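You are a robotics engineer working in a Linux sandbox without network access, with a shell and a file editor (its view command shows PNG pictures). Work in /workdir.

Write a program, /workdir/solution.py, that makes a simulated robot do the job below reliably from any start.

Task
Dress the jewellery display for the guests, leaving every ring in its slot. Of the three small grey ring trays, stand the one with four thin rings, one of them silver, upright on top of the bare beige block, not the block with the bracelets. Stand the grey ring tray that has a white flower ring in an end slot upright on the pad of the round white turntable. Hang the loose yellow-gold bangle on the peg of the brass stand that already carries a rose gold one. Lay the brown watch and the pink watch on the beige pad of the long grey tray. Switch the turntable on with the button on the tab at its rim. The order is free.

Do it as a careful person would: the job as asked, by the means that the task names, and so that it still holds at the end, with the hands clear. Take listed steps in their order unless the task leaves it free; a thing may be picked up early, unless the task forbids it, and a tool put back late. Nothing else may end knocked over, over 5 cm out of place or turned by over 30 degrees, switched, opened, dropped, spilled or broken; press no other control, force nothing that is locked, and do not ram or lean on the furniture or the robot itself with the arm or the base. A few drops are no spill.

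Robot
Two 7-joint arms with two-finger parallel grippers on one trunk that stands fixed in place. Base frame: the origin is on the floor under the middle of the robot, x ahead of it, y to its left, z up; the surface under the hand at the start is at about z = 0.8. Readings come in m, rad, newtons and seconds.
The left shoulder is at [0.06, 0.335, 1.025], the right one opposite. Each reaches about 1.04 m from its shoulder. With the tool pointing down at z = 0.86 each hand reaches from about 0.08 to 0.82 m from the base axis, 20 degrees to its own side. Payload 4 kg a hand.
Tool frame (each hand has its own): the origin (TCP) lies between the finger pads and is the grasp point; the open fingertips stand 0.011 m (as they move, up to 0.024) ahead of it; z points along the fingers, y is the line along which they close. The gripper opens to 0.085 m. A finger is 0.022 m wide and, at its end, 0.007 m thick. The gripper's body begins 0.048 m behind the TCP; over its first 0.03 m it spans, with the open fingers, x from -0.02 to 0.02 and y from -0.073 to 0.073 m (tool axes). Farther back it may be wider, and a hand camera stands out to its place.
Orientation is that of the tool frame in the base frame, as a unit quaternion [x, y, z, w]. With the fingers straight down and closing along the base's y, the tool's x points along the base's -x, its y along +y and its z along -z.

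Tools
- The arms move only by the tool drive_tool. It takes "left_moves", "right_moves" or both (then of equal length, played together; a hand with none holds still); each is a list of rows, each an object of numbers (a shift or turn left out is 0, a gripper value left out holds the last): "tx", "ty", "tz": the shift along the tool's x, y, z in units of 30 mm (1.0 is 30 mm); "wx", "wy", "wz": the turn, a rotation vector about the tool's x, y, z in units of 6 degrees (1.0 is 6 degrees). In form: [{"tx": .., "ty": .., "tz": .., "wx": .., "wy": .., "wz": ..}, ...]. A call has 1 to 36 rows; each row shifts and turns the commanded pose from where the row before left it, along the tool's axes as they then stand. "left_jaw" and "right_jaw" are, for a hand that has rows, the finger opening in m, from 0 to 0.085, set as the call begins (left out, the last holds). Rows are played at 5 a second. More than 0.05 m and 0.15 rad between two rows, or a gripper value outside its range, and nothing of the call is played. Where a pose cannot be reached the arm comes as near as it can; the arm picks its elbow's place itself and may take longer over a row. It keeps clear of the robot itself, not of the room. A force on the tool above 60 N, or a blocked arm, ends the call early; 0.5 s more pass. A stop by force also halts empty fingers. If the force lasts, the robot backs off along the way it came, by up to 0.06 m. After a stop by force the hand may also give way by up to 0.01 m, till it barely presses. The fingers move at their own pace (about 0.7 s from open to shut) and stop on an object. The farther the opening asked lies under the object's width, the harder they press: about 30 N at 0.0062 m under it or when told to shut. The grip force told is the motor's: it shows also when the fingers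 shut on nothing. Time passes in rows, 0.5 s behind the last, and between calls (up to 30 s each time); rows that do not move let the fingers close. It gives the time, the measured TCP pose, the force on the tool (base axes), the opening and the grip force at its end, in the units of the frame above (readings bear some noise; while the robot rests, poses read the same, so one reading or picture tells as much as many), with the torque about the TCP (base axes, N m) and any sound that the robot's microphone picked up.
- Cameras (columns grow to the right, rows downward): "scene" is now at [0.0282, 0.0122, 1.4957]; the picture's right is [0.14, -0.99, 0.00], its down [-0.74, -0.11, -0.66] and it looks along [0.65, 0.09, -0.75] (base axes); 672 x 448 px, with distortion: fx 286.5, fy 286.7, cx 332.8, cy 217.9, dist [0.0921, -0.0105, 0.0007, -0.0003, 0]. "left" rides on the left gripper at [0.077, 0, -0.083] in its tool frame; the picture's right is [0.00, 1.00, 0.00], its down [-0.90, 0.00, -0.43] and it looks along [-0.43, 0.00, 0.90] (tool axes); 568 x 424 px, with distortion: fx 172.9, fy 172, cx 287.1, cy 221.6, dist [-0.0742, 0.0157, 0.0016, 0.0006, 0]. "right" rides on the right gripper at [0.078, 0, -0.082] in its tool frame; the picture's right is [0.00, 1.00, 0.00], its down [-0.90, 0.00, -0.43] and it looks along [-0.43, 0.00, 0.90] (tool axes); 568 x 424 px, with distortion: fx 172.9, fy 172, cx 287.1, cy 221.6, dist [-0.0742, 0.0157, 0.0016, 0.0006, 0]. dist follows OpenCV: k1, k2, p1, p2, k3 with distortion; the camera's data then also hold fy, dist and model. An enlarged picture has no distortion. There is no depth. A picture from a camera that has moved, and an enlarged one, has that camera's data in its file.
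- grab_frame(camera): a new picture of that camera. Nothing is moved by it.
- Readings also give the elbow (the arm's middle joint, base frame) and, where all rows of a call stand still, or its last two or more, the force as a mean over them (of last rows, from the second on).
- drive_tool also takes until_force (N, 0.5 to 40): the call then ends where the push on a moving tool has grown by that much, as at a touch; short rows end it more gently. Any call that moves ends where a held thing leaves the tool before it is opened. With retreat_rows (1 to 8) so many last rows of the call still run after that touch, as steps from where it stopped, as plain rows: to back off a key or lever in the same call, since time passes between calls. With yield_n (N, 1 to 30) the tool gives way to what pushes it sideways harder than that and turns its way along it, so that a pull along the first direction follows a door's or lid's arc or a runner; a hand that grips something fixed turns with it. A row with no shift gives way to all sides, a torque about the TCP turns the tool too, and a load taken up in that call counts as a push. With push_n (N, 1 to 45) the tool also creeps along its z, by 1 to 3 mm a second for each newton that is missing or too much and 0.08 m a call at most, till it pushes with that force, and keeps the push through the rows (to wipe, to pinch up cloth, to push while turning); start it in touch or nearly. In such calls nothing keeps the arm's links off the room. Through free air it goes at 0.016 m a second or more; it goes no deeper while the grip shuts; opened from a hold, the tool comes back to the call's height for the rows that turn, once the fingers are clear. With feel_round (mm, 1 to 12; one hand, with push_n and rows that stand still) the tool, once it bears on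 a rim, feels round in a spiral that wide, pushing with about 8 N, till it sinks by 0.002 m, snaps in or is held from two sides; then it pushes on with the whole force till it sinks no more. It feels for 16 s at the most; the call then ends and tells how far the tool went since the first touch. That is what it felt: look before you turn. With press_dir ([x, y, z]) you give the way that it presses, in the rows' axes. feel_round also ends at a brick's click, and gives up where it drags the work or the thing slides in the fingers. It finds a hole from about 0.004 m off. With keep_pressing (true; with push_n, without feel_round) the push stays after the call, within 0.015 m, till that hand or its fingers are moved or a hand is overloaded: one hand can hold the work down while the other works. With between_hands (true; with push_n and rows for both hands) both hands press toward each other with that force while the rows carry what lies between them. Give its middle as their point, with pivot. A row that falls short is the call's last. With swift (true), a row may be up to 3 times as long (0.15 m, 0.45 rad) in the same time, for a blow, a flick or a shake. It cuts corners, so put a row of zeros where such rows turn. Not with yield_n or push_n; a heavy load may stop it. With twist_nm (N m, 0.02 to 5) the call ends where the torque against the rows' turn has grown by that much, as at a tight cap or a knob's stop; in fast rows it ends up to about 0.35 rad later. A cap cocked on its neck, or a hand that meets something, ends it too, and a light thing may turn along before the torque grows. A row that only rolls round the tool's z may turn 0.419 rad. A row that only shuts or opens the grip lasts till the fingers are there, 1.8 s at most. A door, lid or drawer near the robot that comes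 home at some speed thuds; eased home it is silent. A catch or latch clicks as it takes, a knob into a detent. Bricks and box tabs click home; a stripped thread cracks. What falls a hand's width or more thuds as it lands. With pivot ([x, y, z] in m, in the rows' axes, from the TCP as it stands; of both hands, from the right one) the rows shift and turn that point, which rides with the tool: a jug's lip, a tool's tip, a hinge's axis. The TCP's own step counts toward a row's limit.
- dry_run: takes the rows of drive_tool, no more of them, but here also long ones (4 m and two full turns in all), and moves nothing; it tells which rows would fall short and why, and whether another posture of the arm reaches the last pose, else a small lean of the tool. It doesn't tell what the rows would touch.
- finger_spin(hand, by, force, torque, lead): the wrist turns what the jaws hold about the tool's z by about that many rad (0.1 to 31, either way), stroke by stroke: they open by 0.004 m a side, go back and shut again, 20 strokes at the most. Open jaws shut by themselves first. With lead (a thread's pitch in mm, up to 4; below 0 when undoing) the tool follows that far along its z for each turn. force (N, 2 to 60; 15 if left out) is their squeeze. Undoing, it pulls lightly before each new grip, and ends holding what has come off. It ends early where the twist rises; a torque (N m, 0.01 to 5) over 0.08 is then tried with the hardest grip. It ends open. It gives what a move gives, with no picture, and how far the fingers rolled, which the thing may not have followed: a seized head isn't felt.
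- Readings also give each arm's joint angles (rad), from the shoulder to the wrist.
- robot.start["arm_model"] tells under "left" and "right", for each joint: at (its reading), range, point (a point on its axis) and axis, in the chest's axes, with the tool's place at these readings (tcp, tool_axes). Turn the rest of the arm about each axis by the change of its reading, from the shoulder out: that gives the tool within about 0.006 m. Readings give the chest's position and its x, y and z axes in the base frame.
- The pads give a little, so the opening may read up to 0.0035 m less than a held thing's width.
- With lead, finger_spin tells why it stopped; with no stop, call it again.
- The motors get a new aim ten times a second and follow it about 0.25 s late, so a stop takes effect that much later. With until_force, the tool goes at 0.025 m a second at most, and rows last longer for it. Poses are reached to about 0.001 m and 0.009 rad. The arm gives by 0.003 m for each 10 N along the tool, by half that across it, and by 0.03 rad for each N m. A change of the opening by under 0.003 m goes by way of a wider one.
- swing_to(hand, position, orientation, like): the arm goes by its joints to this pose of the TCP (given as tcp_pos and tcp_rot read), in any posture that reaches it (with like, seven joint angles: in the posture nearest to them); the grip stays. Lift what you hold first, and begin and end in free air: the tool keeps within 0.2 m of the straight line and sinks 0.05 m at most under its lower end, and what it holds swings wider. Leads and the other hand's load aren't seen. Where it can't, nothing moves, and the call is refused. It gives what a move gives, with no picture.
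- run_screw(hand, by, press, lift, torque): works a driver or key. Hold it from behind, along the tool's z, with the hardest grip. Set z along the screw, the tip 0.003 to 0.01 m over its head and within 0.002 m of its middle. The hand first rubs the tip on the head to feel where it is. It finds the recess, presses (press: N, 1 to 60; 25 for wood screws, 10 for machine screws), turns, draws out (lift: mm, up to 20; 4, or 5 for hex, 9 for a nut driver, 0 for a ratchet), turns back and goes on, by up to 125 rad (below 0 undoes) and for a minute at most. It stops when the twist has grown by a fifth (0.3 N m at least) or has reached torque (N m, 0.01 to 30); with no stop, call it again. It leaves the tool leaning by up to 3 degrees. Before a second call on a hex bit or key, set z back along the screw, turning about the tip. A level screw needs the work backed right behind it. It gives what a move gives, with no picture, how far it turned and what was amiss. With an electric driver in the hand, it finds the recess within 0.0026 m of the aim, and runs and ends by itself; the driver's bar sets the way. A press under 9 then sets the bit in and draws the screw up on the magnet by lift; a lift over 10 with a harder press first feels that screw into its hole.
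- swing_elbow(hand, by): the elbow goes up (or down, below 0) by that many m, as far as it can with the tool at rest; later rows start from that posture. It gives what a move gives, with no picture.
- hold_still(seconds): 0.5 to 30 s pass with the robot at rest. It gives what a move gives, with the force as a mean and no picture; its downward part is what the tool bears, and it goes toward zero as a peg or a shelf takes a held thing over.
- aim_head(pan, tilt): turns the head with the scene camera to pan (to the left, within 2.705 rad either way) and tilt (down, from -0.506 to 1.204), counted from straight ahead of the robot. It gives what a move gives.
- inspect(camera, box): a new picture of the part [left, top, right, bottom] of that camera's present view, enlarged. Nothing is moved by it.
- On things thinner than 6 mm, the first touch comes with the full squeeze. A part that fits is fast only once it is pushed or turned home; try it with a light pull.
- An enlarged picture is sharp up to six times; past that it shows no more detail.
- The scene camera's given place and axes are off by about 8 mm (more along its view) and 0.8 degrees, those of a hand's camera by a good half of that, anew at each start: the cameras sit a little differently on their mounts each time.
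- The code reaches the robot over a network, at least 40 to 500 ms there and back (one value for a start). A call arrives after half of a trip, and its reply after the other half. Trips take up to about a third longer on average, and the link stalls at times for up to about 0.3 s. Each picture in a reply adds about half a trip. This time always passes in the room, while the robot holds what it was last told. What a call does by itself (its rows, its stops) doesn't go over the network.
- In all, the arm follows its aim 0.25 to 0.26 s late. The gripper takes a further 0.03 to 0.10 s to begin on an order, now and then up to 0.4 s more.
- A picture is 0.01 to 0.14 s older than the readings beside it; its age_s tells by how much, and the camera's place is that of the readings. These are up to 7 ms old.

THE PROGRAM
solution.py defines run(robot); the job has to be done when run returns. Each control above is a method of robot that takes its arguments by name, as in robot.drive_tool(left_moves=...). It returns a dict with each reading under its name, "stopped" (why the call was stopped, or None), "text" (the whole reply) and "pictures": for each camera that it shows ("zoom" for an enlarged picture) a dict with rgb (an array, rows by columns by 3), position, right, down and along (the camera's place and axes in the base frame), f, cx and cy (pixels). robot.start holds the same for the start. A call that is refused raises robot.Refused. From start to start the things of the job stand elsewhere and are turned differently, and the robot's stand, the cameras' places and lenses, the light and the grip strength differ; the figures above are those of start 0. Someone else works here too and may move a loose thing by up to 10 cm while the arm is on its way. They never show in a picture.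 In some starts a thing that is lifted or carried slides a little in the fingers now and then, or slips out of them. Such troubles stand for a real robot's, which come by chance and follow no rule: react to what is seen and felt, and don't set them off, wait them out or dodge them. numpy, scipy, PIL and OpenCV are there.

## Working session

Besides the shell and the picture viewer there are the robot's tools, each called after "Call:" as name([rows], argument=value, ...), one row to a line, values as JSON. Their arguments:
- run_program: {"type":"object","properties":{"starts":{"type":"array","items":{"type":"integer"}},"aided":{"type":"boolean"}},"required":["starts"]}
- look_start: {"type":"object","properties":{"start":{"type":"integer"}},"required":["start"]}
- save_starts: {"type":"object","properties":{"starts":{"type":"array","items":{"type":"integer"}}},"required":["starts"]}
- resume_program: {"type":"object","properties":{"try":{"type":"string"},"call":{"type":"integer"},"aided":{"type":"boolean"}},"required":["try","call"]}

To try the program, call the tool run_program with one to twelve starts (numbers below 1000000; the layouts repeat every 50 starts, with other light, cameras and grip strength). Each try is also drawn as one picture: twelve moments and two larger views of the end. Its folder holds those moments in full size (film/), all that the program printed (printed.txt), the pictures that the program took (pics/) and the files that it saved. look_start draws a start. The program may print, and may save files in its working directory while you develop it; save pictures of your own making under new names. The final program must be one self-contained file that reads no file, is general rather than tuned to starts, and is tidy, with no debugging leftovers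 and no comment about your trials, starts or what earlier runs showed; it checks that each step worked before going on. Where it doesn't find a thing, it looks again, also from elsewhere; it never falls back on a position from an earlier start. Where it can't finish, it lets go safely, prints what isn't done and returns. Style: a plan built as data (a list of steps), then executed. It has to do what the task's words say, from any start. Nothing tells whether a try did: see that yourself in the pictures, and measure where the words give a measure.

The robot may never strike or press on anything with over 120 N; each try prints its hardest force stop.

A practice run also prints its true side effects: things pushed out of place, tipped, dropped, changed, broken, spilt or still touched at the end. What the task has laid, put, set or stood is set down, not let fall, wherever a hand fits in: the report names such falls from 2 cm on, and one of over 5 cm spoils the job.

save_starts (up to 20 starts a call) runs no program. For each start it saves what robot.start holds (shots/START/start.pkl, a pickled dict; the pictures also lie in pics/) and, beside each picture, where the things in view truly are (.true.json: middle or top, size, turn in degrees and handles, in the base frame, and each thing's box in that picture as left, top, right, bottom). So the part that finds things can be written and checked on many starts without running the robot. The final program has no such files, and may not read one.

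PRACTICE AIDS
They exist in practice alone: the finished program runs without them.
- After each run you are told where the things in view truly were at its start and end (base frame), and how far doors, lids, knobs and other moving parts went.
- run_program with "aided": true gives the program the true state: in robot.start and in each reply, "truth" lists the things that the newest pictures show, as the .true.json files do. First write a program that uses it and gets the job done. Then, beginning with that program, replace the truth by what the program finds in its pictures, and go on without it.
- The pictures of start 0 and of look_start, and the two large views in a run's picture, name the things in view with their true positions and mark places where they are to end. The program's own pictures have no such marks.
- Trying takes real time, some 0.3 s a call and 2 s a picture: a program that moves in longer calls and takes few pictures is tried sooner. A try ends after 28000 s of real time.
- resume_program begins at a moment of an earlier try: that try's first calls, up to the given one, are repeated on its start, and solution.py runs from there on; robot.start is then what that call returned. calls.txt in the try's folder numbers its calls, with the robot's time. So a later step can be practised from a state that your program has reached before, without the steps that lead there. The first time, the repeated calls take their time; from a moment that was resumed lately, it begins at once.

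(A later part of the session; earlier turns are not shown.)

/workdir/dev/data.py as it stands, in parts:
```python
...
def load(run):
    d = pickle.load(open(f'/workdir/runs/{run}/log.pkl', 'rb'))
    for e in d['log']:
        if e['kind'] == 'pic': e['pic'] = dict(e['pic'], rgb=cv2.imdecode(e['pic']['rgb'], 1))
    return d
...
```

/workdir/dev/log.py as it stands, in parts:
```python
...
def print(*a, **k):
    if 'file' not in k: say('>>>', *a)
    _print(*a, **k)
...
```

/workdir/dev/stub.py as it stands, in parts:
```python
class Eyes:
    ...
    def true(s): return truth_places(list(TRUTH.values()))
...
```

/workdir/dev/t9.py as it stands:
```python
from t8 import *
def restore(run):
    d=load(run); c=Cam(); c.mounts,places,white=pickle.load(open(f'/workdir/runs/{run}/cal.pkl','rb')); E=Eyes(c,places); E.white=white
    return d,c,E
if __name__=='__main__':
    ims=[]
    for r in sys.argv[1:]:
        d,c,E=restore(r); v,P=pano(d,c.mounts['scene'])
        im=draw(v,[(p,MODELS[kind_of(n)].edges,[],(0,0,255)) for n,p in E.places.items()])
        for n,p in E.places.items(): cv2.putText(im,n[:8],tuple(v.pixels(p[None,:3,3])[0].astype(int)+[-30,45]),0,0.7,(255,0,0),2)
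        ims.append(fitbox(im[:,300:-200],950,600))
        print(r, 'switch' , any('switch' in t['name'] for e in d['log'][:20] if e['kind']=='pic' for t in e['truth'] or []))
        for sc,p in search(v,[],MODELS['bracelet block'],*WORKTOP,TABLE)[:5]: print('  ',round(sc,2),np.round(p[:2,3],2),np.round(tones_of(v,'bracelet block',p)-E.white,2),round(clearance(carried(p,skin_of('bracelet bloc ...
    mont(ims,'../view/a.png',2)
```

```bash
cd /workdir && cat src/k_job.py; cat dev/log.py; cat dev/truth.py
```

```text
# ----------------------------------------------------------------------------------- the job

def hand_screens(tool, gap, load=None):
    screens = [(tool, gripper_solids(gap))]
    if load and load.thing != "gold bangle":
        screens.append((tool @ inverse(load.grip.tool), SOLIDS[kind_of(load.thing)]))
    return screens


class Job:
    """Carries out the steps of the plan, looking before and after each."""

    SWEEP = ((0.47, 0.26, 40, 0), (0.45, 0.3, 120, 25), (0.47, 0.36, 200, 25), (0.4, 0.38, 270, 0))

    def __init__(self, robot):
        self.robot = robot
        self.readings = dict(robot.start)
        self.arms = [Arm(robot, self.readings, hand) for hand in SIDE]
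        self.cameras = Cameras(robot, self.arms)
        self.places = {}
        self.planner = Planner(self.places)
        self.eyes = Eyes(self.cameras, self.places)
        self.dropped = set()

    # ---- moving about

    def route(self, arm, goal):
        path = self.planner.route(arm, arm.tool, goal, arm.gap, arm.load)
        return path if path is not None and arm.rehearse(path) else None

    def travel(self, arm, goals):
        """Goes to the first of the goals that has a clear route, with the other hand out of the way."""
        for other in self.arms:
            if other is not arm:
                self.park(other)
        for goal in goals[:6]:
            if apart(arm.tool, goal) < 0.001 and np.allclose(arm.tool, goal, atol=0.01):
                return
            path = self.route(arm, goal)
            if path is not None:
                arrived = arm.follow(path) and apart(arm.tool, goal) < 0.01
                self.check_hold(arm)
                if not arrived:
                    raise Trouble(f"the {arm.hand} arm was stopped on its way")
                return
        raise Trouble(f"the {arm.hand} arm has no clear route")

    def park(self, arm):
        """Takes the hand to its side, out of the head camera's view of the table."""
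        rest = shifted(0.33, 0.58 * arm.side, 1.13) @ turned("z", 180) @ DOWN
        if apart(arm.tool, rest) > 0.02:
            path = self.route(arm, rest)
            if path is None or not arm.follow(path):
                arm.escape(rest)
        arm.set_gap(OPEN)

    def clear_hands(self, step=None):
        for arm in self.arms:
            if arm.load:
                self.put_back(arm)
            self.park(arm)

    # ---- looking

    def hand_view(self, arm):
        return self.cameras.take(arm.hand), hand_screens(arm.tool, arm.gap, arm.load)

    def share_seen(self, arm, tool, name):
        """How much of a thing the hand's camera would see from this pose."""
        points = carried(self.places[name], skin_of(name))
        screens = hand_screens(tool, arm.gap if arm.load else OPEN, arm.load)
        return self.cameras.in_sight(arm.hand, tool, points, screens).mean()

    def vantages(self, arm, near, name):
        """Tool poses about this one, first those that are close to it and show most of the thing."""
        level = turned("z", math.degrees(tilt_and_yaw(near)[1]))[:3, :3]
        offsets = itertools.product((0, 0.04, 0.08, -0.04), (0, 0.05, -0.05), (0.0, 0.02) if arm.load else (0.0, 0.025, 0.05, 0.09))
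        tools = [shifted(*level @ offset) @ near for offset in offsets]
        tools = [tool for tool in tools if arm.reaches(tool) and self.planner.hand_fits(tool, arm.gap if arm.load else OPEN)]
        aim = near if arm.load else shifted(z=0.03) @ near
        return sorted(tools, key=lambda tool: 2 * apart(tool, aim) - self.share_seen(arm, tool, name))

    def view_from(self, arm, tools):
        self.travel(arm, tools)
        if not arm.load:
            arm.set_gap(OPEN)
        return self.hand_view(arm)

    def overlooks(self, name, distance):
        """The arm that is best placed to look down on a thing, and tool poses for it, the easiest first."""
        middle = carried(self.places[name], skin_of(name)).mean(0)
        tools = np.array([shifted(*middle) @ turned("z", yaw) @ DOWN @ turned("y", lean) @ shifted(z=-distance)
                          for yaw, lean in itertools.product(range(0, 360, 45), (30, 15, 0, -15, -30))])
        costs = np.array([np.where(arm.reaches(tools), arm.awkwardness(tools), np.inf) for arm in self.arms])
        costs += self.planner.whims(len(tools))
        a = costs.min(1).argmin()
        return self.arms[a], [tools[t] for t, in cheapest_first(costs[a]) if self.planner.hand_fits(tools[t], OPEN)]

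    def sweep(self):
        """Views of the table from both hands, high above it."""
        for arm in self.arms:
            for x, y, yaw, lean in self.SWEEP:
                arm.follow(line(arm.tool, shifted(x, y * arm.side, 1.07) @ turned("z", yaw * arm.side) @ DOWN @ turned("y", lean)))
                yield arm.hand, *self.hand_view(arm)
            self.park(arm)

    def views_for(self, name):
        """Views in which to seek a thing, each with its screens and reach: near its last place, then everywhere."""
        self.clear_hands()
        if name in self.places:
            corners = np.array(list(itertools.product((-0.17, 0.17), (-0.17, 0.17), [0])))
            yield self.cameras.zoom("scene", self.places[name][:3, 3] + corners), [], 0.13
            for turn, distance in enumerate((0.12, 0.16)):
                arm, tools = self.overlooks(name, distance)
                with contextlib.suppress(Trouble):
                    yield *self.view_from(arm, tools[3 * turn:]), 0.2
            self.clear_hands()
        yield self.cameras.panorama(), [], np.inf
        for _, view, screens in self.sweep():
            yield view, screens, np.inf

    def look_for(self, name):
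        if not any(self.eyes.seek(name, *view) for view in self.views_for(name)):
            raise Trouble(f"the {name} is nowhere to be seen")

    def stays(self, name, view, screens):
        """Whether the view shows the thing about where it was last seen; if it shows it elsewhere, that is noted."""
        before = self.places[name]
        return self.eyes.seek(name, view, screens) and displacement(name, before, self.places[name]) < 0.012

    def look_closely(self, arm, name, near):
        """Looks at a thing from about this tool pose, until it is seen twice running at one place."""
        for turn in range(4):
            if self.stays(name, *self.view_from(arm, self.vantages(arm, near, name)[turn:])):
                return
        raise Trouble(f"the {name} is not where it was last seen")

    # ---- carrying

    def check_hold(self, arm):
        if arm.load and arm.gap < arm.load.grip.width - 0.005:
            thing, grip, _ = arm.load
            pose = arm.tool @ inverse(grip.tool)
            self.let_go(arm)
            self.places[thing] = self.eyes.resting(thing, pose, pose[:3, 3] + (0, 0, 10))
            self.dropped.add(thing)
            raise Trouble(f"the {thing} has slipped out of the fingers")

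    def let_go(self, arm):
        if arm.load:
            self.places[arm.load.thing] = arm.tool @ inverse(arm.load.grip.tool)
            self.dropped.discard(arm.load.thing)
            arm.load = None
        arm.set_gap(arm.gap + 0.008)
        arm.move(backed_off(arm.tool), 0.006)

    def reach_for(self, step):
        """Brings open fingers round the step's thing. Gives the arm and its grip, or None if the thing has moved."""
        thing = step.thing
        arm, grip, _ = self.planner.choose(step, self.arms)
        chosen_at = self.places[thing]
        self.look_closely(arm, thing, backed_off(chosen_at @ grip.tool))
        if displacement(thing, chosen_at, self.places[thing]) > 0.015:
            return None
        arm.set_gap(grip.opening)
        self.travel(arm, [backed_off(self.places[thing] @ grip.tool)])
        if not (self.stays(thing, *self.hand_view(arm)) and self.planner.grip_fits(thing, grip)):
            return None
        aimed_at = self.places[thing]
        tool = aimed_at @ grip.tool
        if not (arm.move(backed_off(tool)) and arm.feel_to(shifted(z=0.004) @ tool) and arm.settle(tool)):
            arm.move(backed_off(tool), 0.006)
            raise Trouble(f"the fingers touched something at the {thing}")
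        if self.eyes.seek(thing, *self.hand_view(arm)) and apart(aimed_at, self.places[thing]) > 0.009:
            arm.move(backed_off(tool), 0.006)
            return None
        self.places[thing] = aimed_at
        return arm, grip

    def pick_up(self, step):
        ready = next(filter(None, (self.reach_for(step) for _ in range(4))), None)
        if not ready:
            raise Trouble(f"the {step.thing} does not keep its place")
        arm, grip = ready
        arm.set_gap(grip.width - 0.009)
        if not -0.004 < arm.gap - grip.width < 0.006:
            self.let_go(arm)
            raise Trouble(f"the fingers did not close on the {step.thing}")
        arm.load = Load(step.thing, grip, self.places.pop(step.thing))
        arm.move(shifted(z=0.012) @ arm.tool, 0.004)
        self.check_hold(arm)
        return arm

    def put_down(self, step, arm):
        """Feels along a way to the target. A touch in its last stretch is the arrival; an earlier one is not."""
        for _ in range(3):
            _, grip, way = self.planner.choose(step, [arm])
            self.look_closely(arm, step.target, way.poses[0] @ grip.tool)
            *tools, last = self.planner.choose(step, [arm])[2].poses @ grip.tool
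            self.travel(arm, tools[:1])
            passed = list(itertools.takewhile(arm.feel_to, tools))
            self.check_hold(arm)
            if len(passed) == len(tools):
                arm.settle(last)
                self.check_hold(arm)
                self.let_go(arm)
                return
            for tool in reversed(passed):
                arm.feel_to(tool)
            self.check_hold(arm)
        raise Trouble(f"the {step.thing} touches something before it gets to the {step.target}")

    def put_back(self, arm):
        """Sets the load down where it was picked up, or else right where it is."""
        with contextlib.suppress(Trouble):
            self.travel(arm, [shifted(z=0.015) @ arm.load.origin @ arm.load.grip.tool])
        if arm.load:
            lowest = carried(arm.tool, skin_with(arm.gap, arm.load))[:, 2].min()
            arm.feel_to(shifted(z=TABLE + 0.0005 - lowest) @ arm.tool, 0.002)
            self.let_go(arm)

    # ---- the steps

    def survey(self, step):
        views = list(self.sweep())
        self.readings.update(self.robot.aim_head(pan=0.0, tilt=0.92))
        self.cameras.take("scene")
        panorama = self.cameras.panorama()
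        self.eyes.take_stock([(panorama, [])])
        if len(self.places) < 6:
            raise Trouble("too few of the things are to be seen")
        self.eyes.calibrate([*views, ("scene", panorama, [])])
        self.eyes.take_stock([(panorama, []), *(view[1:] for view in views)])
        self.planner.clutter = self.eyes.clutter(panorama)

    def tell_apart(self, step):
        for name in GREY_TRAYS:
            self.look_for(name)
        self.clear_hands()
        rings = {}
        for name in GREY_TRAYS:
            view = self.cameras.zoom("scene", carried(self.places[name], skin_of(name)))
            rings[name] = [self.eyes.rings(name, view, [])]
        for name in GREY_TRAYS:
            arm, tools = self.overlooks(name, 0.08)
            if tools and self.stays(name, *self.view_from(arm, tools)):
                view = self.cameras.zoom(arm.hand, carried(self.places[name], 1.3 * skin_of(name)))
                rings[name].append(self.eyes.rings(name, view, hand_screens(arm.tool, arm.gap)))
        self.eyes.name_trays({name: np.mean(looks, 0) for name, looks in rings.items()})

    def transfer(self, step):
        self.look_for(step.target)
        self.look_for(step.thing)
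        if is_placed(step, self.places) and (step.action == "hang" or step.thing not in self.dropped):
            return
        arm = self.pick_up(step)
        self.put_down(step, arm)
        view = self.view_from(arm, self.vantages(arm, arm.tool, step.thing))
        if not (self.eyes.seek(step.thing, *view) and is_placed(step, self.places)):
            raise Trouble(f"the {step.thing} is not seen on the {step.target}")

    def is_spinning(self, arm):
        before = self.cameras.take(arm.hand)
        self.readings.update(self.robot.hold_still(seconds=2.0))
        return self.eyes.spin(before, self.cameras.take(arm.hand)) > 2.0

    def switch_on(self, step):
        self.look_for(step.thing)
        arm, touch = self.planner.choose_touch(step.thing, self.arms)
        self.look_closely(arm, step.thing, backed_off(self.places[step.thing] @ touch.tool))
        if self.is_spinning(arm):
            return
        vantage, tool = arm.tool, self.places[step.thing] @ touch.tool
        arm.set_gap(0.0)
        self.travel(arm, [backed_off(tool)])
        if arm.feel_to(shifted(z=0.004) @ tool):
            arm.feel_to(shifted(z=-0.009) @ tool, 0.0007, 5.0 + self.planner.attempt)
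        arm.move(shifted(z=0.008) @ arm.tool, 0.004)
        arm.move(backed_off(tool), 0.008)
        self.view_from(arm, [vantage])
        if not self.is_spinning(arm):
            raise Trouble(f"the {step.thing} does not turn")

    def complete(self, step):
        """Tries a step until it has worked, each time with both hands clear. False if it never did."""
        action = {"survey": self.survey, "tell apart": self.tell_apart, "switch on": self.switch_on,
                  "clear": self.clear_hands, **dict.fromkeys(WAYS, self.transfer)}[step.action]
        for attempt in range(ATTEMPTS):
            self.planner.attempt = attempt
            try:
                self.clear_hands()
                action(step)
                return True
            except (Trouble, self.robot.Refused) as trouble:
                print(f"Trouble with '{step.action} the {step.thing}': {trouble}.")
        return False


def run(robot):
    job = Job(robot)
    done = dict.fromkeys(PLAN, False)
    for step in PLAN:
        if step.action == "clear" or step in PREPARATIONS or all(map(done.get, PREPARATIONS)):
            done[step] = job.complete(step)
    for step, finished in done.items():
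        if not finished:
            print(f"Not done: {step.action} the {step.thing}.")


# ===== dev logging =====
import pickle, time as _time, traceback
LOG = []; TRUTH = {}; _T0 = _time.time(); _TR = open('trace.txt', 'w'); _NOW = [0.0]
def say(*a): print('%6.1f' % _NOW[0], *a, file=_TR, flush=True)
_print = print
def print(*a, **k):
    if 'file' not in k: say('>>>', *a)
    _print(*a, **k)
class Spy:
    def __init__(s, r):
        s._r = r; s.start = r.start; s.Refused = r.Refused; s.last = dict(r.start); s.see(r.start); s.n = 0
    def see(s, rep):
        for t in rep.get('truth') or []:
            o = TRUTH.get(t['name'])
            if o and rep.get('pictures') and s.last.get('time') is not None:
                a, b = (np.array(x.get('centre') or x.get('top')) for x in (o, t))
                if np.linalg.norm(a - b) > 0.004 and abs(a[2] - b[2]) < 0.003 and a[2] < 0.86 and 'ring' != t['name'][-4:] and 'chain' not in t['name']: say('TRUTH moved', t['name'], a, b)
            TRUTH[t['name']] = t
    def __getattr__(s, name):
        def call(**k):
            s.n += 1
            try: rep = getattr(s._r, name)(**k)
            except s.Refused as e: say('REFUSED', name, e); raise
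            if 'time' in rep: s.last.update({a: b for a, b in rep.items() if a not in ('pictures', 'truth')}); _NOW[0] = rep['time']
            if rep.get('pictures'):
                s.see(rep); p = dict(next(iter(rep['pictures'].values())))
                p['rgb'] = cv2.imencode('.png', p['rgb'])[1]
                LOG.append(dict(kind='pic', camera=k.get('camera'), pic=p, truth=rep.get('truth'), all=dict(TRUTH), state={a: b for a, b in s.last.items() if 'tcp' in a or 'gap' in a or a == 'time'}))
            if name == 'drive_tool' and rep['stopped']:
                h = 'left' if 'left_moves' in k else 'right'
                say('stop call', s.n, h, k.get('until_force'), rep[h + '_tcp_pos'], rep[h + '_force'], rep[h + '_finger_gap'], rep['stopped'][:80])
            if name == 'dry_run' and 'fall short' in rep['text']: say('dry', rep['text'][:300])
            if name == 'swing_to': say('swing', rep['stopped'])
            return rep
        return call
def _wrap(cls, name, tell):
    f = getattr(cls, name)
    def g(self, *a, **k):
        n = len(LOG); r = f(self, *a, **k); tell(self, r, n, *a, **k); return r
    setattr(cls, name, g)
def _inc(t): return round(math.degrees(math.acos(min(1, -t[2, 2]))))
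_wrap(Planner, 'choose', lambda self, r, n, step, arms: say(f"choose {step.thing} {r[0].hand} g{r[1].cost:.0f} w{r[2].cost:.0f} lean {_inc(r[1].tool)}/{_inc(r[2].poses[-1] @ r[1].tool)}"))
_wrap(Planner, 'route', lambda self, r, n, arm, start, goal, *a: r is None and say('no route', arm.hand, np.round(start[:3, 3], 3), np.round(goal[:3, 3], 3)))
def _seek(self, r, n, name, view, screens, reach=0.13):
    pics = [e for e in LOG if e['kind'] == 'pic']; t = truth_places(list(TRUTH.values())).get(name); p = self.places.get(name); err = ''
    if t is not None and p is not None:
        if name == 'gold bangle': p = p @ shifted(z=0.003); t = t @ shifted(z=0.003)
        e = (p - t)[:3, 3] * 1000; per = {'bare block': 90, 'turntable': 360, 'brass stand': 360}.get(name, 180)
        err = f"{np.round(e, 1)} {wrapped(heading(p) - heading(t), per):.0f}" + (' BIG' if np.linalg.norm(e) > 6 else '')
    say('seek', name, pics[-1]['camera'], 'pic', len(pics) - 1, 'ok' if r else 'MISS', err)
    LOG.append(dict(kind='seek', name=name, screens=[(a, [tuple(x) for x in b]) for a, b in screens], reach=reach, result=r, before=_BEFORE[0], places=dict(self.places), mounts={k: v.copy() for k, v in self.cameras.mounts.items()}, white=self.white))
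_BEFORE = [None]; _s = Eyes.seek
def _seek0(self, *a, **k): _BEFORE[0] = dict(self.places); return _s(self, *a, **k)
Eyes.seek = _seek0
_wrap(Eyes, 'seek', _seek)
_wrap(Eyes, 'spin', lambda self, r, n, *a: say('spin %.2f' % r))
_wrap(Eyes, 'rings', lambda self, r, n, name, *a: say('rings', name, np.round(r, 2)))
def _named(self, r, n, rings):
    P = truth_places(list(TRUTH.values())); say('named', [round(1000 * apart(P[k], self.places[k])) for k in GREY_TRAYS if k in P])
_wrap(Eyes, 'name_trays', _named)
_wrap(Eyes, 'take_stock', lambda self, r, n, *a: say('stock missing', [k for k in COLOURS if k not in self.places]))
_wrap(Job, 'complete', lambda self, r, n, step: say('== step', step.action, step.thing, r, 'call', self.robot.n, 'real', round(_time.time() - _T0)))
_wrap(Job, 'pick_up', lambda self, arm, n, step: say('picked', arm.gap, 'call', self.robot.n))
_wrap(Job, 'let_go', lambda self, r, n, arm: say('let go', 'call', self.robot.n))
_run = run
def run(robot):
    try: _run(Spy(robot))
    except Exception: say(traceback.format_exc()); raise
    finally:
        pickle.dump(dict(log=LOG, start={k: v for k, v in robot.start.items()}), open('log.pkl', 'wb'))


def truth_places(things):
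    P = {}
    names = {'knot ring tray': 'thin ring tray', 'shell ring tray': 'flower ring tray', 'wreath ring tray': 'third ring tray',
             'green ring tray': 'green ring tray', 'pink ring tray': 'pink ring tray', 'brown watch': 'brown watch', 'pink watch': 'pink watch',
             'gold bangle': 'gold bangle', 'small block top': 'bare block', 'turntable pad': 'turntable', 'bangle stand peg': 'brass stand',
             'watch tray pad': 'long tray', 'bracelet display block': 'bracelet block', 'grey bangle plinth': 'plinth'}
    T = {t['name']: t for t in things}
    for n, t in T.items():
        if n not in names: continue
        c = t.get('centre') or t['top']; yaw = t['yaw']; m = names[n]
        if 'ring tray' in m: P[m] = shifted(c[0], c[1], c[2] - 0.0105) @ turned('z', yaw + 90)
        elif 'watch' in m: P[m] = shifted(c[0], c[1], c[2] - 0.005) @ turned('z', yaw)
        elif m == 'gold bangle': P[m] = shifted(c[0], c[1], c[2] - 0.003) @ turned('z', yaw)
        elif m == 'turntable':
            if 'turntable switch' in T:
                s = T['turntable switch']['centre']; yaw = math.degrees(math.atan2(s[1] - c[1], s[0] - c[0])) + 90
            P[m] = shifted(c[0], c[1], c[2] - 0.034) @ turned('z', yaw - 90)
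        elif m == 'brass stand': P[m] = shifted(c[0], c[1], c[2] - 0.152) @ turned('z', yaw - 90) @ shifted(-0.018)
        elif m == 'long tray': P[m] = shifted(c[0], c[1], c[2] - 0.031) @ turned('z', yaw)
        elif m == 'bare block': P[m] = shifted(c[0], c[1], c[2] - 0.052) @ turned('z', yaw - 2.5)
        else: P[m] = shifted(c[0], c[1], 0.801) @ turned('z', yaw)
    return P
```

```bash
cd /workdir; ls runs runs/008_start8 runs/008_start8/film; grep -vE "seek .* ok \[[^B]*$" runs/008_start8/trace.txt
```

```text
runs:
002_start4
003_start4
004_start4
005_start0
005_start4
006_start1
006_start2
006_start63
006_start7
007_start1
007_start10
007_start11
007_start12
007_start14
007_start15
007_start16
007_start3
007_start5
007_start6
007_start8
007_start9
008_start0
008_start1
008_start6
008_start8

runs/008_start8:
calls.txt
film
film.png
log.pkl
pics
printed.txt
solution.py
trace.txt

runs/008_start8/film:
00_0s.png
01_24s.png
02_56s.png
03_97s.png
04_122s.png
05_156s.png
06_187s.png
07_240s.png
08_282s.png
09_338s.png
10_432s.png
11_504s.png
  57.0 stock missing []
  57.0 stock missing []
  57.0 == step survey table True call 32 real 204
  57.0 seek thin ring tray scene pic 15 ok [-242.4 -113.8   -0. ] -63 BIG
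  57.0 seek flower ring tray scene pic 16 ok [242.5 114.2  -0. ] 62 BIG
  57.0 rings thin ring tray [ 1.22 -0.47]
  57.0 rings flower ring tray [ 0.07 -0.16]
  57.0 rings third ring tray [ 0.08 -0.67]
 101.9 seek thin ring tray right pic 21 ok [-242.5 -112.8   -0. ] -62 BIG
 101.9 rings thin ring tray [ 1.2  -0.43]
 121.6 seek flower ring tray left pic 23 ok [242.2 115.6  -0. ] 62 BIG
 121.6 rings flower ring tray [0.21 0.19]
 136.8 rings third ring tray [ 0.02 -0.91]
 136.8 named [1, 2, 1]
 136.8 == step tell apart grey ring trays True call 56 real 333
 143.7 choose brown watch left g46 w0 lean 20/20
 167.7 picked 0.0392 call 73
 167.7 choose brown watch left g46 w0 lean 20/20
 180.9 seek long tray left pic 32 ok [ 2.5 -6.3 -0.5] -0 BIG
 180.9 choose brown watch left g46 w0 lean 20/20
 186.8 stop call 82 left 2.0 [0.8221, 0.2453, 0.8611] [-0.5, -0.6, 0.3] 0.0392 stopped in row 7 (left hand): the force on the tool changed by as much as was as
 190.8 let go call 84
 192.7 == step lay brown watch True call 86 real 453
 202.3 choose pink watch left g2 w400 lean 0/0
 223.6 TRUTH moved pink watch [0.326 0.351 0.805] [0.358 0.282 0.805]
 227.2 choose pink watch left g2 w400 lean 0/0
 249.9 picked 0.04 call 118
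 249.9 choose pink watch left g2 w400 lean 0/0
 258.4 choose pink watch left g2 w400 lean 0/0
 269.8 let go call 129
 273.3 == step lay pink watch True call 133 real 619
 281.0 choose gold bangle right g2 w0 lean 40/50
 305.7 picked 0.0539 call 150
 305.7 choose gold bangle right g2 w0 lean 40/50
 323.3 choose gold bangle right g2 w0 lean 40/50
 342.7 let go call 163
 344.4 == step hang gold bangle True call 165 real 727
 350.2 choose thin ring tray left g128 w0 lean 5/5
 375.0 picked 0.0449 call 183
 375.0 choose thin ring tray left g128 w0 lean 5/5
 385.2 choose thin ring tray left g128 w0 lean 5/5
 397.2 let go call 194
 400.3 == step stand thin ring tray True call 198 real 861
 408.8 choose flower ring tray right g2 w0 lean 0/0
 433.6 picked 0.0443 call 216
 433.6 choose flower ring tray right g2 w0 lean 0/0
 438.7 choose flower ring tray right g2 w0 lean 0/0
 446.1 stop call 224 right 2.0 [0.3605, -0.1807, 0.8614] [0.8, 0.2, 0.0] 0.0443 stopped in row 7 (right hand): the force on the tool changed by as much as was a
 450.1 let go call 226
 453.1 == step stand flower ring tray True call 230 real 969
 460.0 == step lay brown watch True call 234 real 979
 460.0 == step lay pink watch True call 236 real 985
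 460.0 == step hang gold bangle True call 238 real 991
 460.0 == step stand thin ring tray True call 240 real 996
 460.0 == step stand flower ring tray True call 242 real 1002
 478.8 spin 1.66
 488.6 stop call 254 right 5.0 [0.2775, -0.1797, 0.84] [0.7, -0.1, 1.7] 0.0 stopped in row 13 (right hand): the force on the tool changed by as much as was 
 494.9 TRUTH moved shell ring tray [ 0.361 -0.182  0.845] [ 0.36  -0.178  0.845]
 497.8 spin 51.77
 497.8 == step switch on turntable True call 263 real 1061
 504.4 == step clear hands True call 265 real 1072
```

```bash
cd /workdir && ls shots shots/8 shots/8/* | head -50; python3 - <<'E'
import json,glob,collections
import numpy as np
A=collections.defaultdict(list)
for s in range(20):
    seen={}
    for f in glob.glob(f'shots/{s}/**/*.true.json',recursive=True):
        d=json.load(open(f))
        for t in (d['things'] if isinstance(d,dict) else d):
            seen[t['name']]=t
    for n,t in seen.items(): A[n].append((s,t))
for n,l in A.items():
    if len(l)<19:
        print(n,len(l),l[0][1].get('size'))
        print('   ',[(s,)+tuple(np.round(t.get('centre') or t.get('top'),2).tolist()) for s,t in l])
print([n for n,l in A.items() if len(l)>=19])
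E
```

```text
shots/8/start.pkl

shots:
0
1
10
11
12
13
14
15
16
17
18
19
2
3
4
5
6
7
8
9

shots/8:
pics
start.pkl

shots/8/pics:
000_left.json
000_left.png
000_left.true.json
000_right.json
000_right.png
000_right.true.json
000_scene.json
000_scene.png
000_scene.true.json
round rose gold bangle 17 [0.062, 0.062, 0.004]
    [(0, 0.41, -0.29, 0.92), (1, 0.64, -0.33, 0.92), (4, 0.53, -0.45, 0.92), (5, 0.47, -0.35, 0.92), (6, 0.48, -0.28, 0.92), (7, 0.57, -0.57, 0.92), (8, 0.47, -0.49, 0.92), (9, 0.58, -0.34, 0.92), (11, 0.53, -0.39, 0.92), (12, 0.46, -0.47, 0.92), (13, 0.63, -0.3, 0.92), (14, 0.5, -0.23, 0.92), (15, 0.36, -0.48, 0.92), (16, 0.47, -0.44, 0.92), (17, 0.42, -0.36, 0.92), (18, 0.5, -0.43, 0.92), (19, 0.53, -0.48, 0.92)]
turntable plate 18 None
    [(0, 0.37, -0.12, 0.83), (1, 0.28, -0.24, 0.83), (2, 0.37, -0.13, 0.83), (3, 0.34, -0.15, 0.83), (4, 0.4, -0.2, 0.83), (5, 0.41, -0.15, 0.83), (6, 0.36, -0.08, 0.83), (7, 0.43, -0.24, 0.83), (8, 0.36, -0.18, 0.83), (9, 0.33, -0.03, 0.83), (10, 0.38, -0.16, 0.83), (11, 0.39, -0.16, 0.83), (12, 0.34, -0.11, 0.83), (13, 0.42, -0.2, 0.83), (14, 0.36, -0.18, 0.83), (15, 0.36, -0.15, 0.83), (16, 0.52, -0.18, 0.83), (19, 0.46, -0.21, 0.83)]
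brass bangle stand 9 [0.1, 0.11, 0.155]
    [(0, 0.41, -0.27, 0.88), (5, 0.48, -0.35, 0.88), (6, 0.48, -0.26, 0.88), (8, 0.48, -0.51, 0.88), (13, 0.61, -0.3, 0.88), (14, 0.51, -0.25, 0.88), (17, 0.42, -0.38, 0.88), (18, 0.52, -0.45, 0.88), (19, 0.54, -0.49, 0.88)]
display turntable 15 [0.136, 0.16, 0.027]
    [(0, 0.36, -0.12, 0.81), (2, 0.35, -0.13, 0.81), (3, 0.33, -0.15, 0.81), (4, 0.4, -0.21, 0.81), (5, 0.4, -0.16, 0.81), (7, 0.43, -0.25, 0.81), (8, 0.35, -0.18, 0.81), (9, 0.32, -0.03, 0.81), (10, 0.37, -0.16, 0.81), (12, 0.32, -0.11, 0.81), (13, 0.41, -0.2, 0.81), (14, 0.35, -0.18, 0.81), (15, 0.35, -0.14, 0.81), (16, 0.51, -0.18, 0.81), (19, 0.45, -0.2, 0.81)]
small display block 16 [0.075, 0.075, 0.052]
    [(0, 0.4, 0.07, 0.83), (1, 0.35, -0.05, 0.83), (2, 0.35, 0.08, 0.83), (3, 0.37, 0.01, 0.83), (4, 0.37, 0.03, 0.83), (5, 0.42, 0.08, 0.83), (6, 0.27, 0.17, 0.83), (7, 0.4, -0.04, 0.83), (10, 0.35, -0.01, 0.83), (11, 0.36, 0.03, 0.83), (12, 0.35, 0.06, 0.83), (13, 0.5, -0.02, 0.83), (14, 0.26, -0.02, 0.83), (15, 0.32, 0.06, 0.83), (16, 0.41, 0.13, 0.83), (18, 0.33, 0.06, 0.83)]
bracelet display block 15 [0.1, 0.097, 0.052]
    [(0, 0.62, 0.22, 0.83), (1, 0.62, 0.17, 0.83), (2, 0.67, 0.22, 0.83), (3, 0.62, 0.22, 0.83), (4, 0.62, 0.17, 0.83), (5, 0.62, 0.27, 0.83), (6, 0.62, 0.27, 0.83), (9, 0.62, 0.27, 0.83), (11, 0.62, 0.17, 0.83), (12, 0.62, 0.27, 0.83), (13, 0.72, 0.12, 0.83), (15, 0.62, 0.22, 0.83), (16, 0.67, 0.27, 0.83), (18, 0.62, 0.22, 0.83), (19, 0.62, 0.17, 0.83)]
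rose gold butterfly bracelet chain 5 None
    [(1, 0.6, 0.13, 0.84), (11, 0.6, 0.13, 0.84), (15, 0.6, 0.18, 0.84), (17, 0.6, 0.13, 0.84), (19, 0.6, 0.13, 0.84)]
silver butterfly bracelet chain 2 None
    [(1, 0.64, 0.13, 0.85), (18, 0.64, 0.18, 0.85)]
wreath ring tray 13 [0.045, 0.098, 0.021]
    [(2, 0.6, -0.02, 0.81), (3, 0.55, -0.02, 0.81), (4, 0.55, -0.08, 0.81), (6, 0.55, 0.02, 0.81), (7, 0.6, -0.08, 0.81), (8, 0.55, -0.08, 0.81), (9, 0.55, 0.02, 0.81), (10, 0.6, -0.08, 0.81), (11, 0.55, -0.08, 0.81), (12, 0.55, 0.02, 0.81), (14, 0.55, -0.08, 0.81), (16, 0.6, 0.02, 0.81), (19, 0.55, -0.08, 0.81)]
frosted rose bangle 4 [0.061, 0.05, 0.003]
    [(3, 0.64, -0.13, 0.82), (7, 0.69, -0.18, 0.82), (9, 0.64, -0.08, 0.82), (10, 0.69, -0.18, 0.82)]
pink ring box lid 1 None
    [(8, 0.67, -0.45, 0.84)]
grey bangle plinth 1 [0.13, 0.092, 0.015]
    [(10, 0.7, -0.2, 0.81)]
white shell ring 1 [0.019, 0.009, 0.021]
    [(17, 0.52, 0.04, 0.82)]
pearl sprig ring 1 [0.021, 0.013, 0.023]
    [(17, 0.49, 0.02, 0.82)]
rose gold marquise ring 2 [0.021, 0.013, 0.022]
    [(17, 0.47, 0.0, 0.82), (18, 0.55, 0.1, 0.82)]
['knot ring tray', 'small block top', 'shell ring tray', 'turntable pad', 'gold bangle', 'bangle stand peg', 'brown watch', 'watch tray pad', 'pink watch', 'turntable switch']
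```

View /workdir/runs/008_start8/film/08_282s.png

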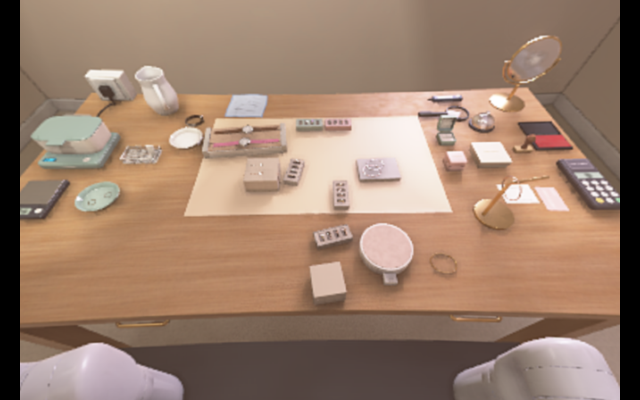

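```bash
cd /workdir/dev && ls; cat data.py t12.py; cat test_plan.py; grep -vE "seek .* ok \[[^B]*$" ../runs/008_start0/trace.txt
```

```text
base0.py
base1.py
build.sh
data.py
kin0.py
lib0.py
log.py
mont.py
rect.py
stub.py
t10.py
t11.py
t12.py
t13.py
t14.py
t15.py
t15b.py
t2.py
t3.py
t4.py
t5.py
t6.py
t7.py
t8.py
t9.py
test_plan.py
truemount.py
truth.py
vt.py
"""Loads the sources and the logs for offline work."""
import glob, pickle, sys, os
sys.path.insert(0, '/workdir/dev')
def source(pattern='[a-j]'):
    G = {}
    for f in sorted(glob.glob(f'/workdir/src/{pattern}_*.py')) + ['/workdir/dev/truth.py']:
        exec(compile(open(f).read(), f, 'exec'), G)
    return G
import cv2, numpy as np
def load(run):
    d = pickle.load(open(f'/workdir/runs/{run}/log.pkl', 'rb'))
    for e in d['log']:
        if e['kind'] == 'pic': e['pic'] = dict(e['pic'], rgb=cv2.imdecode(e['pic']['rgb'], 1))
    return d
def runs(): return sorted(p.split('/')[-2] for p in glob.glob('/workdir/runs/*/log.pkl'))
from t9 import *
ims=[]
for r in sys.argv[1:]:
    d,c,E=restore(r); v,P=pano(d,c.mounts['scene'])
    grid = level_grid((0.1, -0.85), (1.1, 0.85), TABLE, 0.003)
    im=picked(v.rgb,v.pixels(grid))[...,::-1].copy()
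    if hasattr(E,'clutter'):
        for p in E.clutter(v):
            i,j=int((p[1]+0.85)/0.003),int((p[0]-0.1)/0.003); cv2.circle(im,(j,i),1,(255,0,0),-1)
    im=np.ascontiguousarray(np.rot90(im,1)[:, ::-1])
    cv2.putText(im,r,(5,325),0,0.5,(0,0,255),1)
    ims.append(im)
mont(ims,'../view/a.png',3)
from vt import *
import json,types,time
def describe(arm,g,w,P,step):
    t=w.poses[-1]@g.tool; pk=P[step.thing]@g.tool
    inc=lambda t: math.degrees(math.acos(min(1,-t[2,2])))
    return f"{arm.hand[0]} g{g.cost:.0f} w{w.cost:.0f} lean {inc(pk):.0f}/{inc(t):.0f} tilt {math.degrees(math.asin(pk[2,1])):.0f}/{math.degrees(math.asin(t[2,1])):.0f}"
ims=[]
for s in map(int,sys.argv[2:]):
    st=pickle.load(open(f'/workdir/shots/{s}/start.pkl','rb'))
    things=sum((json.load(open(f'/workdir/shots/{s}/pics/000_{c}.true.json'))['things'] for c in ('scene','left','right')),[])
    P=truth_places(things)
    if 'brass stand' not in P: print(s,'no stand'); continue
    rb=types.SimpleNamespace(start=st); arms=[Arm(rb,dict(st),h) for h in SIDE]; pl=Planner(P)
    im=np.full((400,650,3),255,np.uint8); px=lambda p:np.stack([325-p[...,1]*500,480-p[...,0]*500],-1).astype(np.int32)
    for n,p in P.items(): cv2.polylines(im,[cv2.convexHull(px(carried(p,skin_of(n))))],True,(0,0,0))
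    out=[]
    for step in PLACINGS:
        t0=time.time()
        try: arm,g,w=pl.choose(step,arms)
        except Trouble as e: out.append(step.thing[:5]+' NONE %.0fs'%(time.time()-t0)); continue
        pk=P[step.thing]@g.tool; rest=shifted(0.33, 0.58 * arm.side, 1.13) @ turned("z", 180) @ DOWN
        t1=time.time(); e=pl.route(arm,rest,backed_off(pk),OPEN); L=Load(step.thing,g,None)
        r=pl.route(arm,shifted(z=0.012)@pk,w.poses[0]@g.tool,g.width,L)
        low=carried(r@inverse(g.tool),skin_of(step.thing))[...,2].min(1)-TABLE
        for q,l in zip(r@inverse(g.tool),low):
            col=(0,int(max(0,200-l*2500)),int(min(255,l*4000))); cv2.polylines(im,[px(carried(q,np.array([[-1,0,0],[1,0,0]])*skin_of(step.thing)[:,0].max()))],False,col)
        out.append(step.thing[:5]+': '+describe(arm,g,w,P,step)+f' {t1-t0:.0f}s n{len(r)} hi{(low>0.055).sum()}'+(' NOAPPROACH' if e is None else ''))
        P[step.thing]=w.poses[-1] if step.action!='hang' else hanging(P['brass stand'],0.025)
        if pl.route(arm,backed_off(w.poses[-1]@g.tool),rest,g.width+0.008) is None: out.append('NOPARK')
    try:
        arm,g=pl.choose_touch('turntable',arms); rest=shifted(0.33, 0.58 * arm.side, 1.13) @ turned("z", 180) @ DOWN
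        out.append(f'btn {arm.hand[0]} {g.cost:.0f}'+(' NOAPPROACH' if pl.route(arm,rest,backed_off(P['turntable']@g.tool),OPEN) is None else ''))
    except Trouble as e: out.append('btn NONE')
    cv2.putText(im,str(s),(5,20),0,0.7,(255,0,0),2); ims.append(im)
    print(s,' | '.join(out),flush=True)
mont(ims,sys.argv[1],3)
  56.6 stock missing []
  56.6 stock missing []
  56.6 == step survey table True call 32 real 195
  56.6 seek flower ring tray scene pic 16 ok [-108.1  -98.7   -0. ] -58 BIG
  56.6 seek third ring tray scene pic 17 ok 
  56.6 rings thin ring tray [0.02 0.78]
  56.6 rings flower ring tray [ 0.01 -0.61]
  56.6 rings third ring tray [ 0.99 -0.37]
  99.7 rings thin ring tray [0.18 0.79]
 119.2 seek flower ring tray right pic 23 ok [-108.5  -97.6   -0. ] -58 BIG
 119.2 rings flower ring tray [ 0.08 -0.65]
 139.2 seek third ring tray left pic 25 ok [110.  100.3  -0. ] 58 BIG
 139.2 rings third ring tray [ 1.17 -0.37]
 139.2 named [1, 2, 2]
 139.2 == step tell apart grey ring trays True call 56 real 330
 149.1 choose brown watch left g56 w20 lean 30/30
 171.8 picked 0.0396 call 73
 171.8 choose brown watch left g56 w20 lean 30/30
 182.8 choose brown watch left g56 w20 lean 30/30
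 188.8 stop call 81 left 2.0 [0.8348, 0.2787, 0.8605] [-0.2, 0.6, 0.9] 0.0392 stopped in row 8 (left hand): the force on the tool changed by as much as was as
 192.8 let go call 83
 194.7 == step lay brown watch True call 85 real 450
 203.8 choose pink watch left g12 w428 lean 10/11
 228.8 picked 0.0399 call 102
 228.8 choose pink watch left g12 w428 lean 10/11
 241.0 stop call 105 left None [0.6672, 0.4111, 0.8424] [-0.2, -1.2, -0.7] 0.0302 stopped in row 14 (left hand): the held thing left the tool; the commanded pose 
 244.8 let go call 107
 244.8 >>> Trouble with 'lay the pink watch': the pink watch has slipped out of the fingers.
 253.1 TRUTH moved pink watch [0.255 0.23  0.805] [0.661 0.411 0.805]
 253.1 choose pink watch left g2 w428 lean 0/4
 279.2 picked 0.0402 call 125
 279.2 choose pink watch left g2 w428 lean 0/4
 284.3 choose pink watch left g2 w456 lean 0/8
 295.2 let go call 136
 298.6 seek pink watch left pic 45 ok [0.4 2.9 6.2] 0 BIG
 298.6 >>> Trouble with 'lay the pink watch': the pink watch is not seen on the long tray.
 305.9 == step lay pink watch True call 144 real 679
 305.9 choose gold bangle right g2 w0 lean 40/50
 333.5 picked 0.054 call 160
 333.5 choose gold bangle right g2 w0 lean 40/50
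 341.4 choose gold bangle right g2 w0 lean 40/50
 355.8 stop call 169 right 2.0 [0.4109, -0.2313, 0.9315] [0.2, -0.3, 0.2] 0.0536 stopped in row 20 (right hand): the force on the tool changed by as much as was 
 359.6 let go call 171
 361.3 == step hang gold bangle True call 173 real 757
 368.1 choose thin ring tray left g2 w0 lean 0/0
 391.0 picked 0.0446 call 191
 391.0 choose thin ring tray left g2 w0 lean 0/0
 393.8 choose thin ring tray left g2 w0 lean 0/0
 405.5 let go call 202
 408.6 == step stand thin ring tray True call 206 real 861
 416.5 choose flower ring tray left g2 w0 lean 0/0
 441.8 picked 0.0442 call 223
 441.8 choose flower ring tray left g2 w0 lean 0/0
 450.5 choose flower ring tray left g2 w0 lean 0/0
 455.7 stop call 230 left 3.0 [0.3671, -0.1223, 0.8703] [0.9, -0.3, 0.7] 0.0441 stopped in row 3 (left hand): the force on the tool changed by as much as was as
 456.9 choose flower ring tray left g2 w0 lean 0/0
 459.4 choose flower ring tray left g2 w0 lean 0/0
 464.6 stop call 238 left 3.0 [0.3671, -0.1219, 0.8701] [-0.7, 0.6, 0.1] 0.0441 stopped in row 3 (left hand): the force on the tool changed by as much as was as
 465.8 choose flower ring tray left g2 w0 lean 0/0
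 468.2 choose flower ring tray left g2 w0 lean 0/0
 473.4 stop call 246 left 3.0 [0.3669, -0.1217, 0.87] [0.0, -0.1, 1.3] 0.0441 stopped in row 3 (left hand): the force on the tool changed by as much as was as
 474.6 >>> Trouble with 'stand the flower ring tray': the flower ring tray touches something before it gets to the turntable.
 482.4 stop call 250 left 3.0 [0.6545, 0.0724, 0.836] [-0.8, 0.0, 1.1] 0.0441 stopped in row 6 (left hand): the force on the tool changed by as much as was as
 486.4 let go call 252
 495.6 choose flower ring tray right g8 w0 lean 10/10
 521.6 picked 0.0439 call 270
 521.6 choose flower ring tray right g8 w0 lean 10/10
 529.9 choose flower ring tray right g8 w0 lean 10/10
 537.0 stop call 278 right 2.0 [0.3677, -0.1238, 0.866] [0.9, -0.4, 1.6] 0.0439 stopped in row 7 (right hand): the force on the tool changed by as much as was a
 541.0 let go call 280
 544.2 == step stand flower ring tray True call 284 real 1179
 551.3 seek brown watch scene pic 78 ok [-5.6 -2.7  1.7] -0 BIG
 551.3 == step lay brown watch True call 288 real 1192
 551.3 == step lay pink watch True call 290 real 1199
 551.3 == step hang gold bangle True call 292 real 1205
 551.3 == step stand thin ring tray True call 294 real 1210
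 551.3 == step stand flower ring tray True call 296 real 1217
 570.6 spin 1.58
 580.0 stop call 308 right 5.0 [0.2842, -0.1095, 0.8401] [0.2, 0.1, 1.4] 0.0 stopped in row 12 (right hand): the force on the tool changed by as much as was 
 589.2 spin 52.82
 589.2 == step switch on turntable True call 317 real 1271
 596.7 == step clear hands True call 319 real 1287
```

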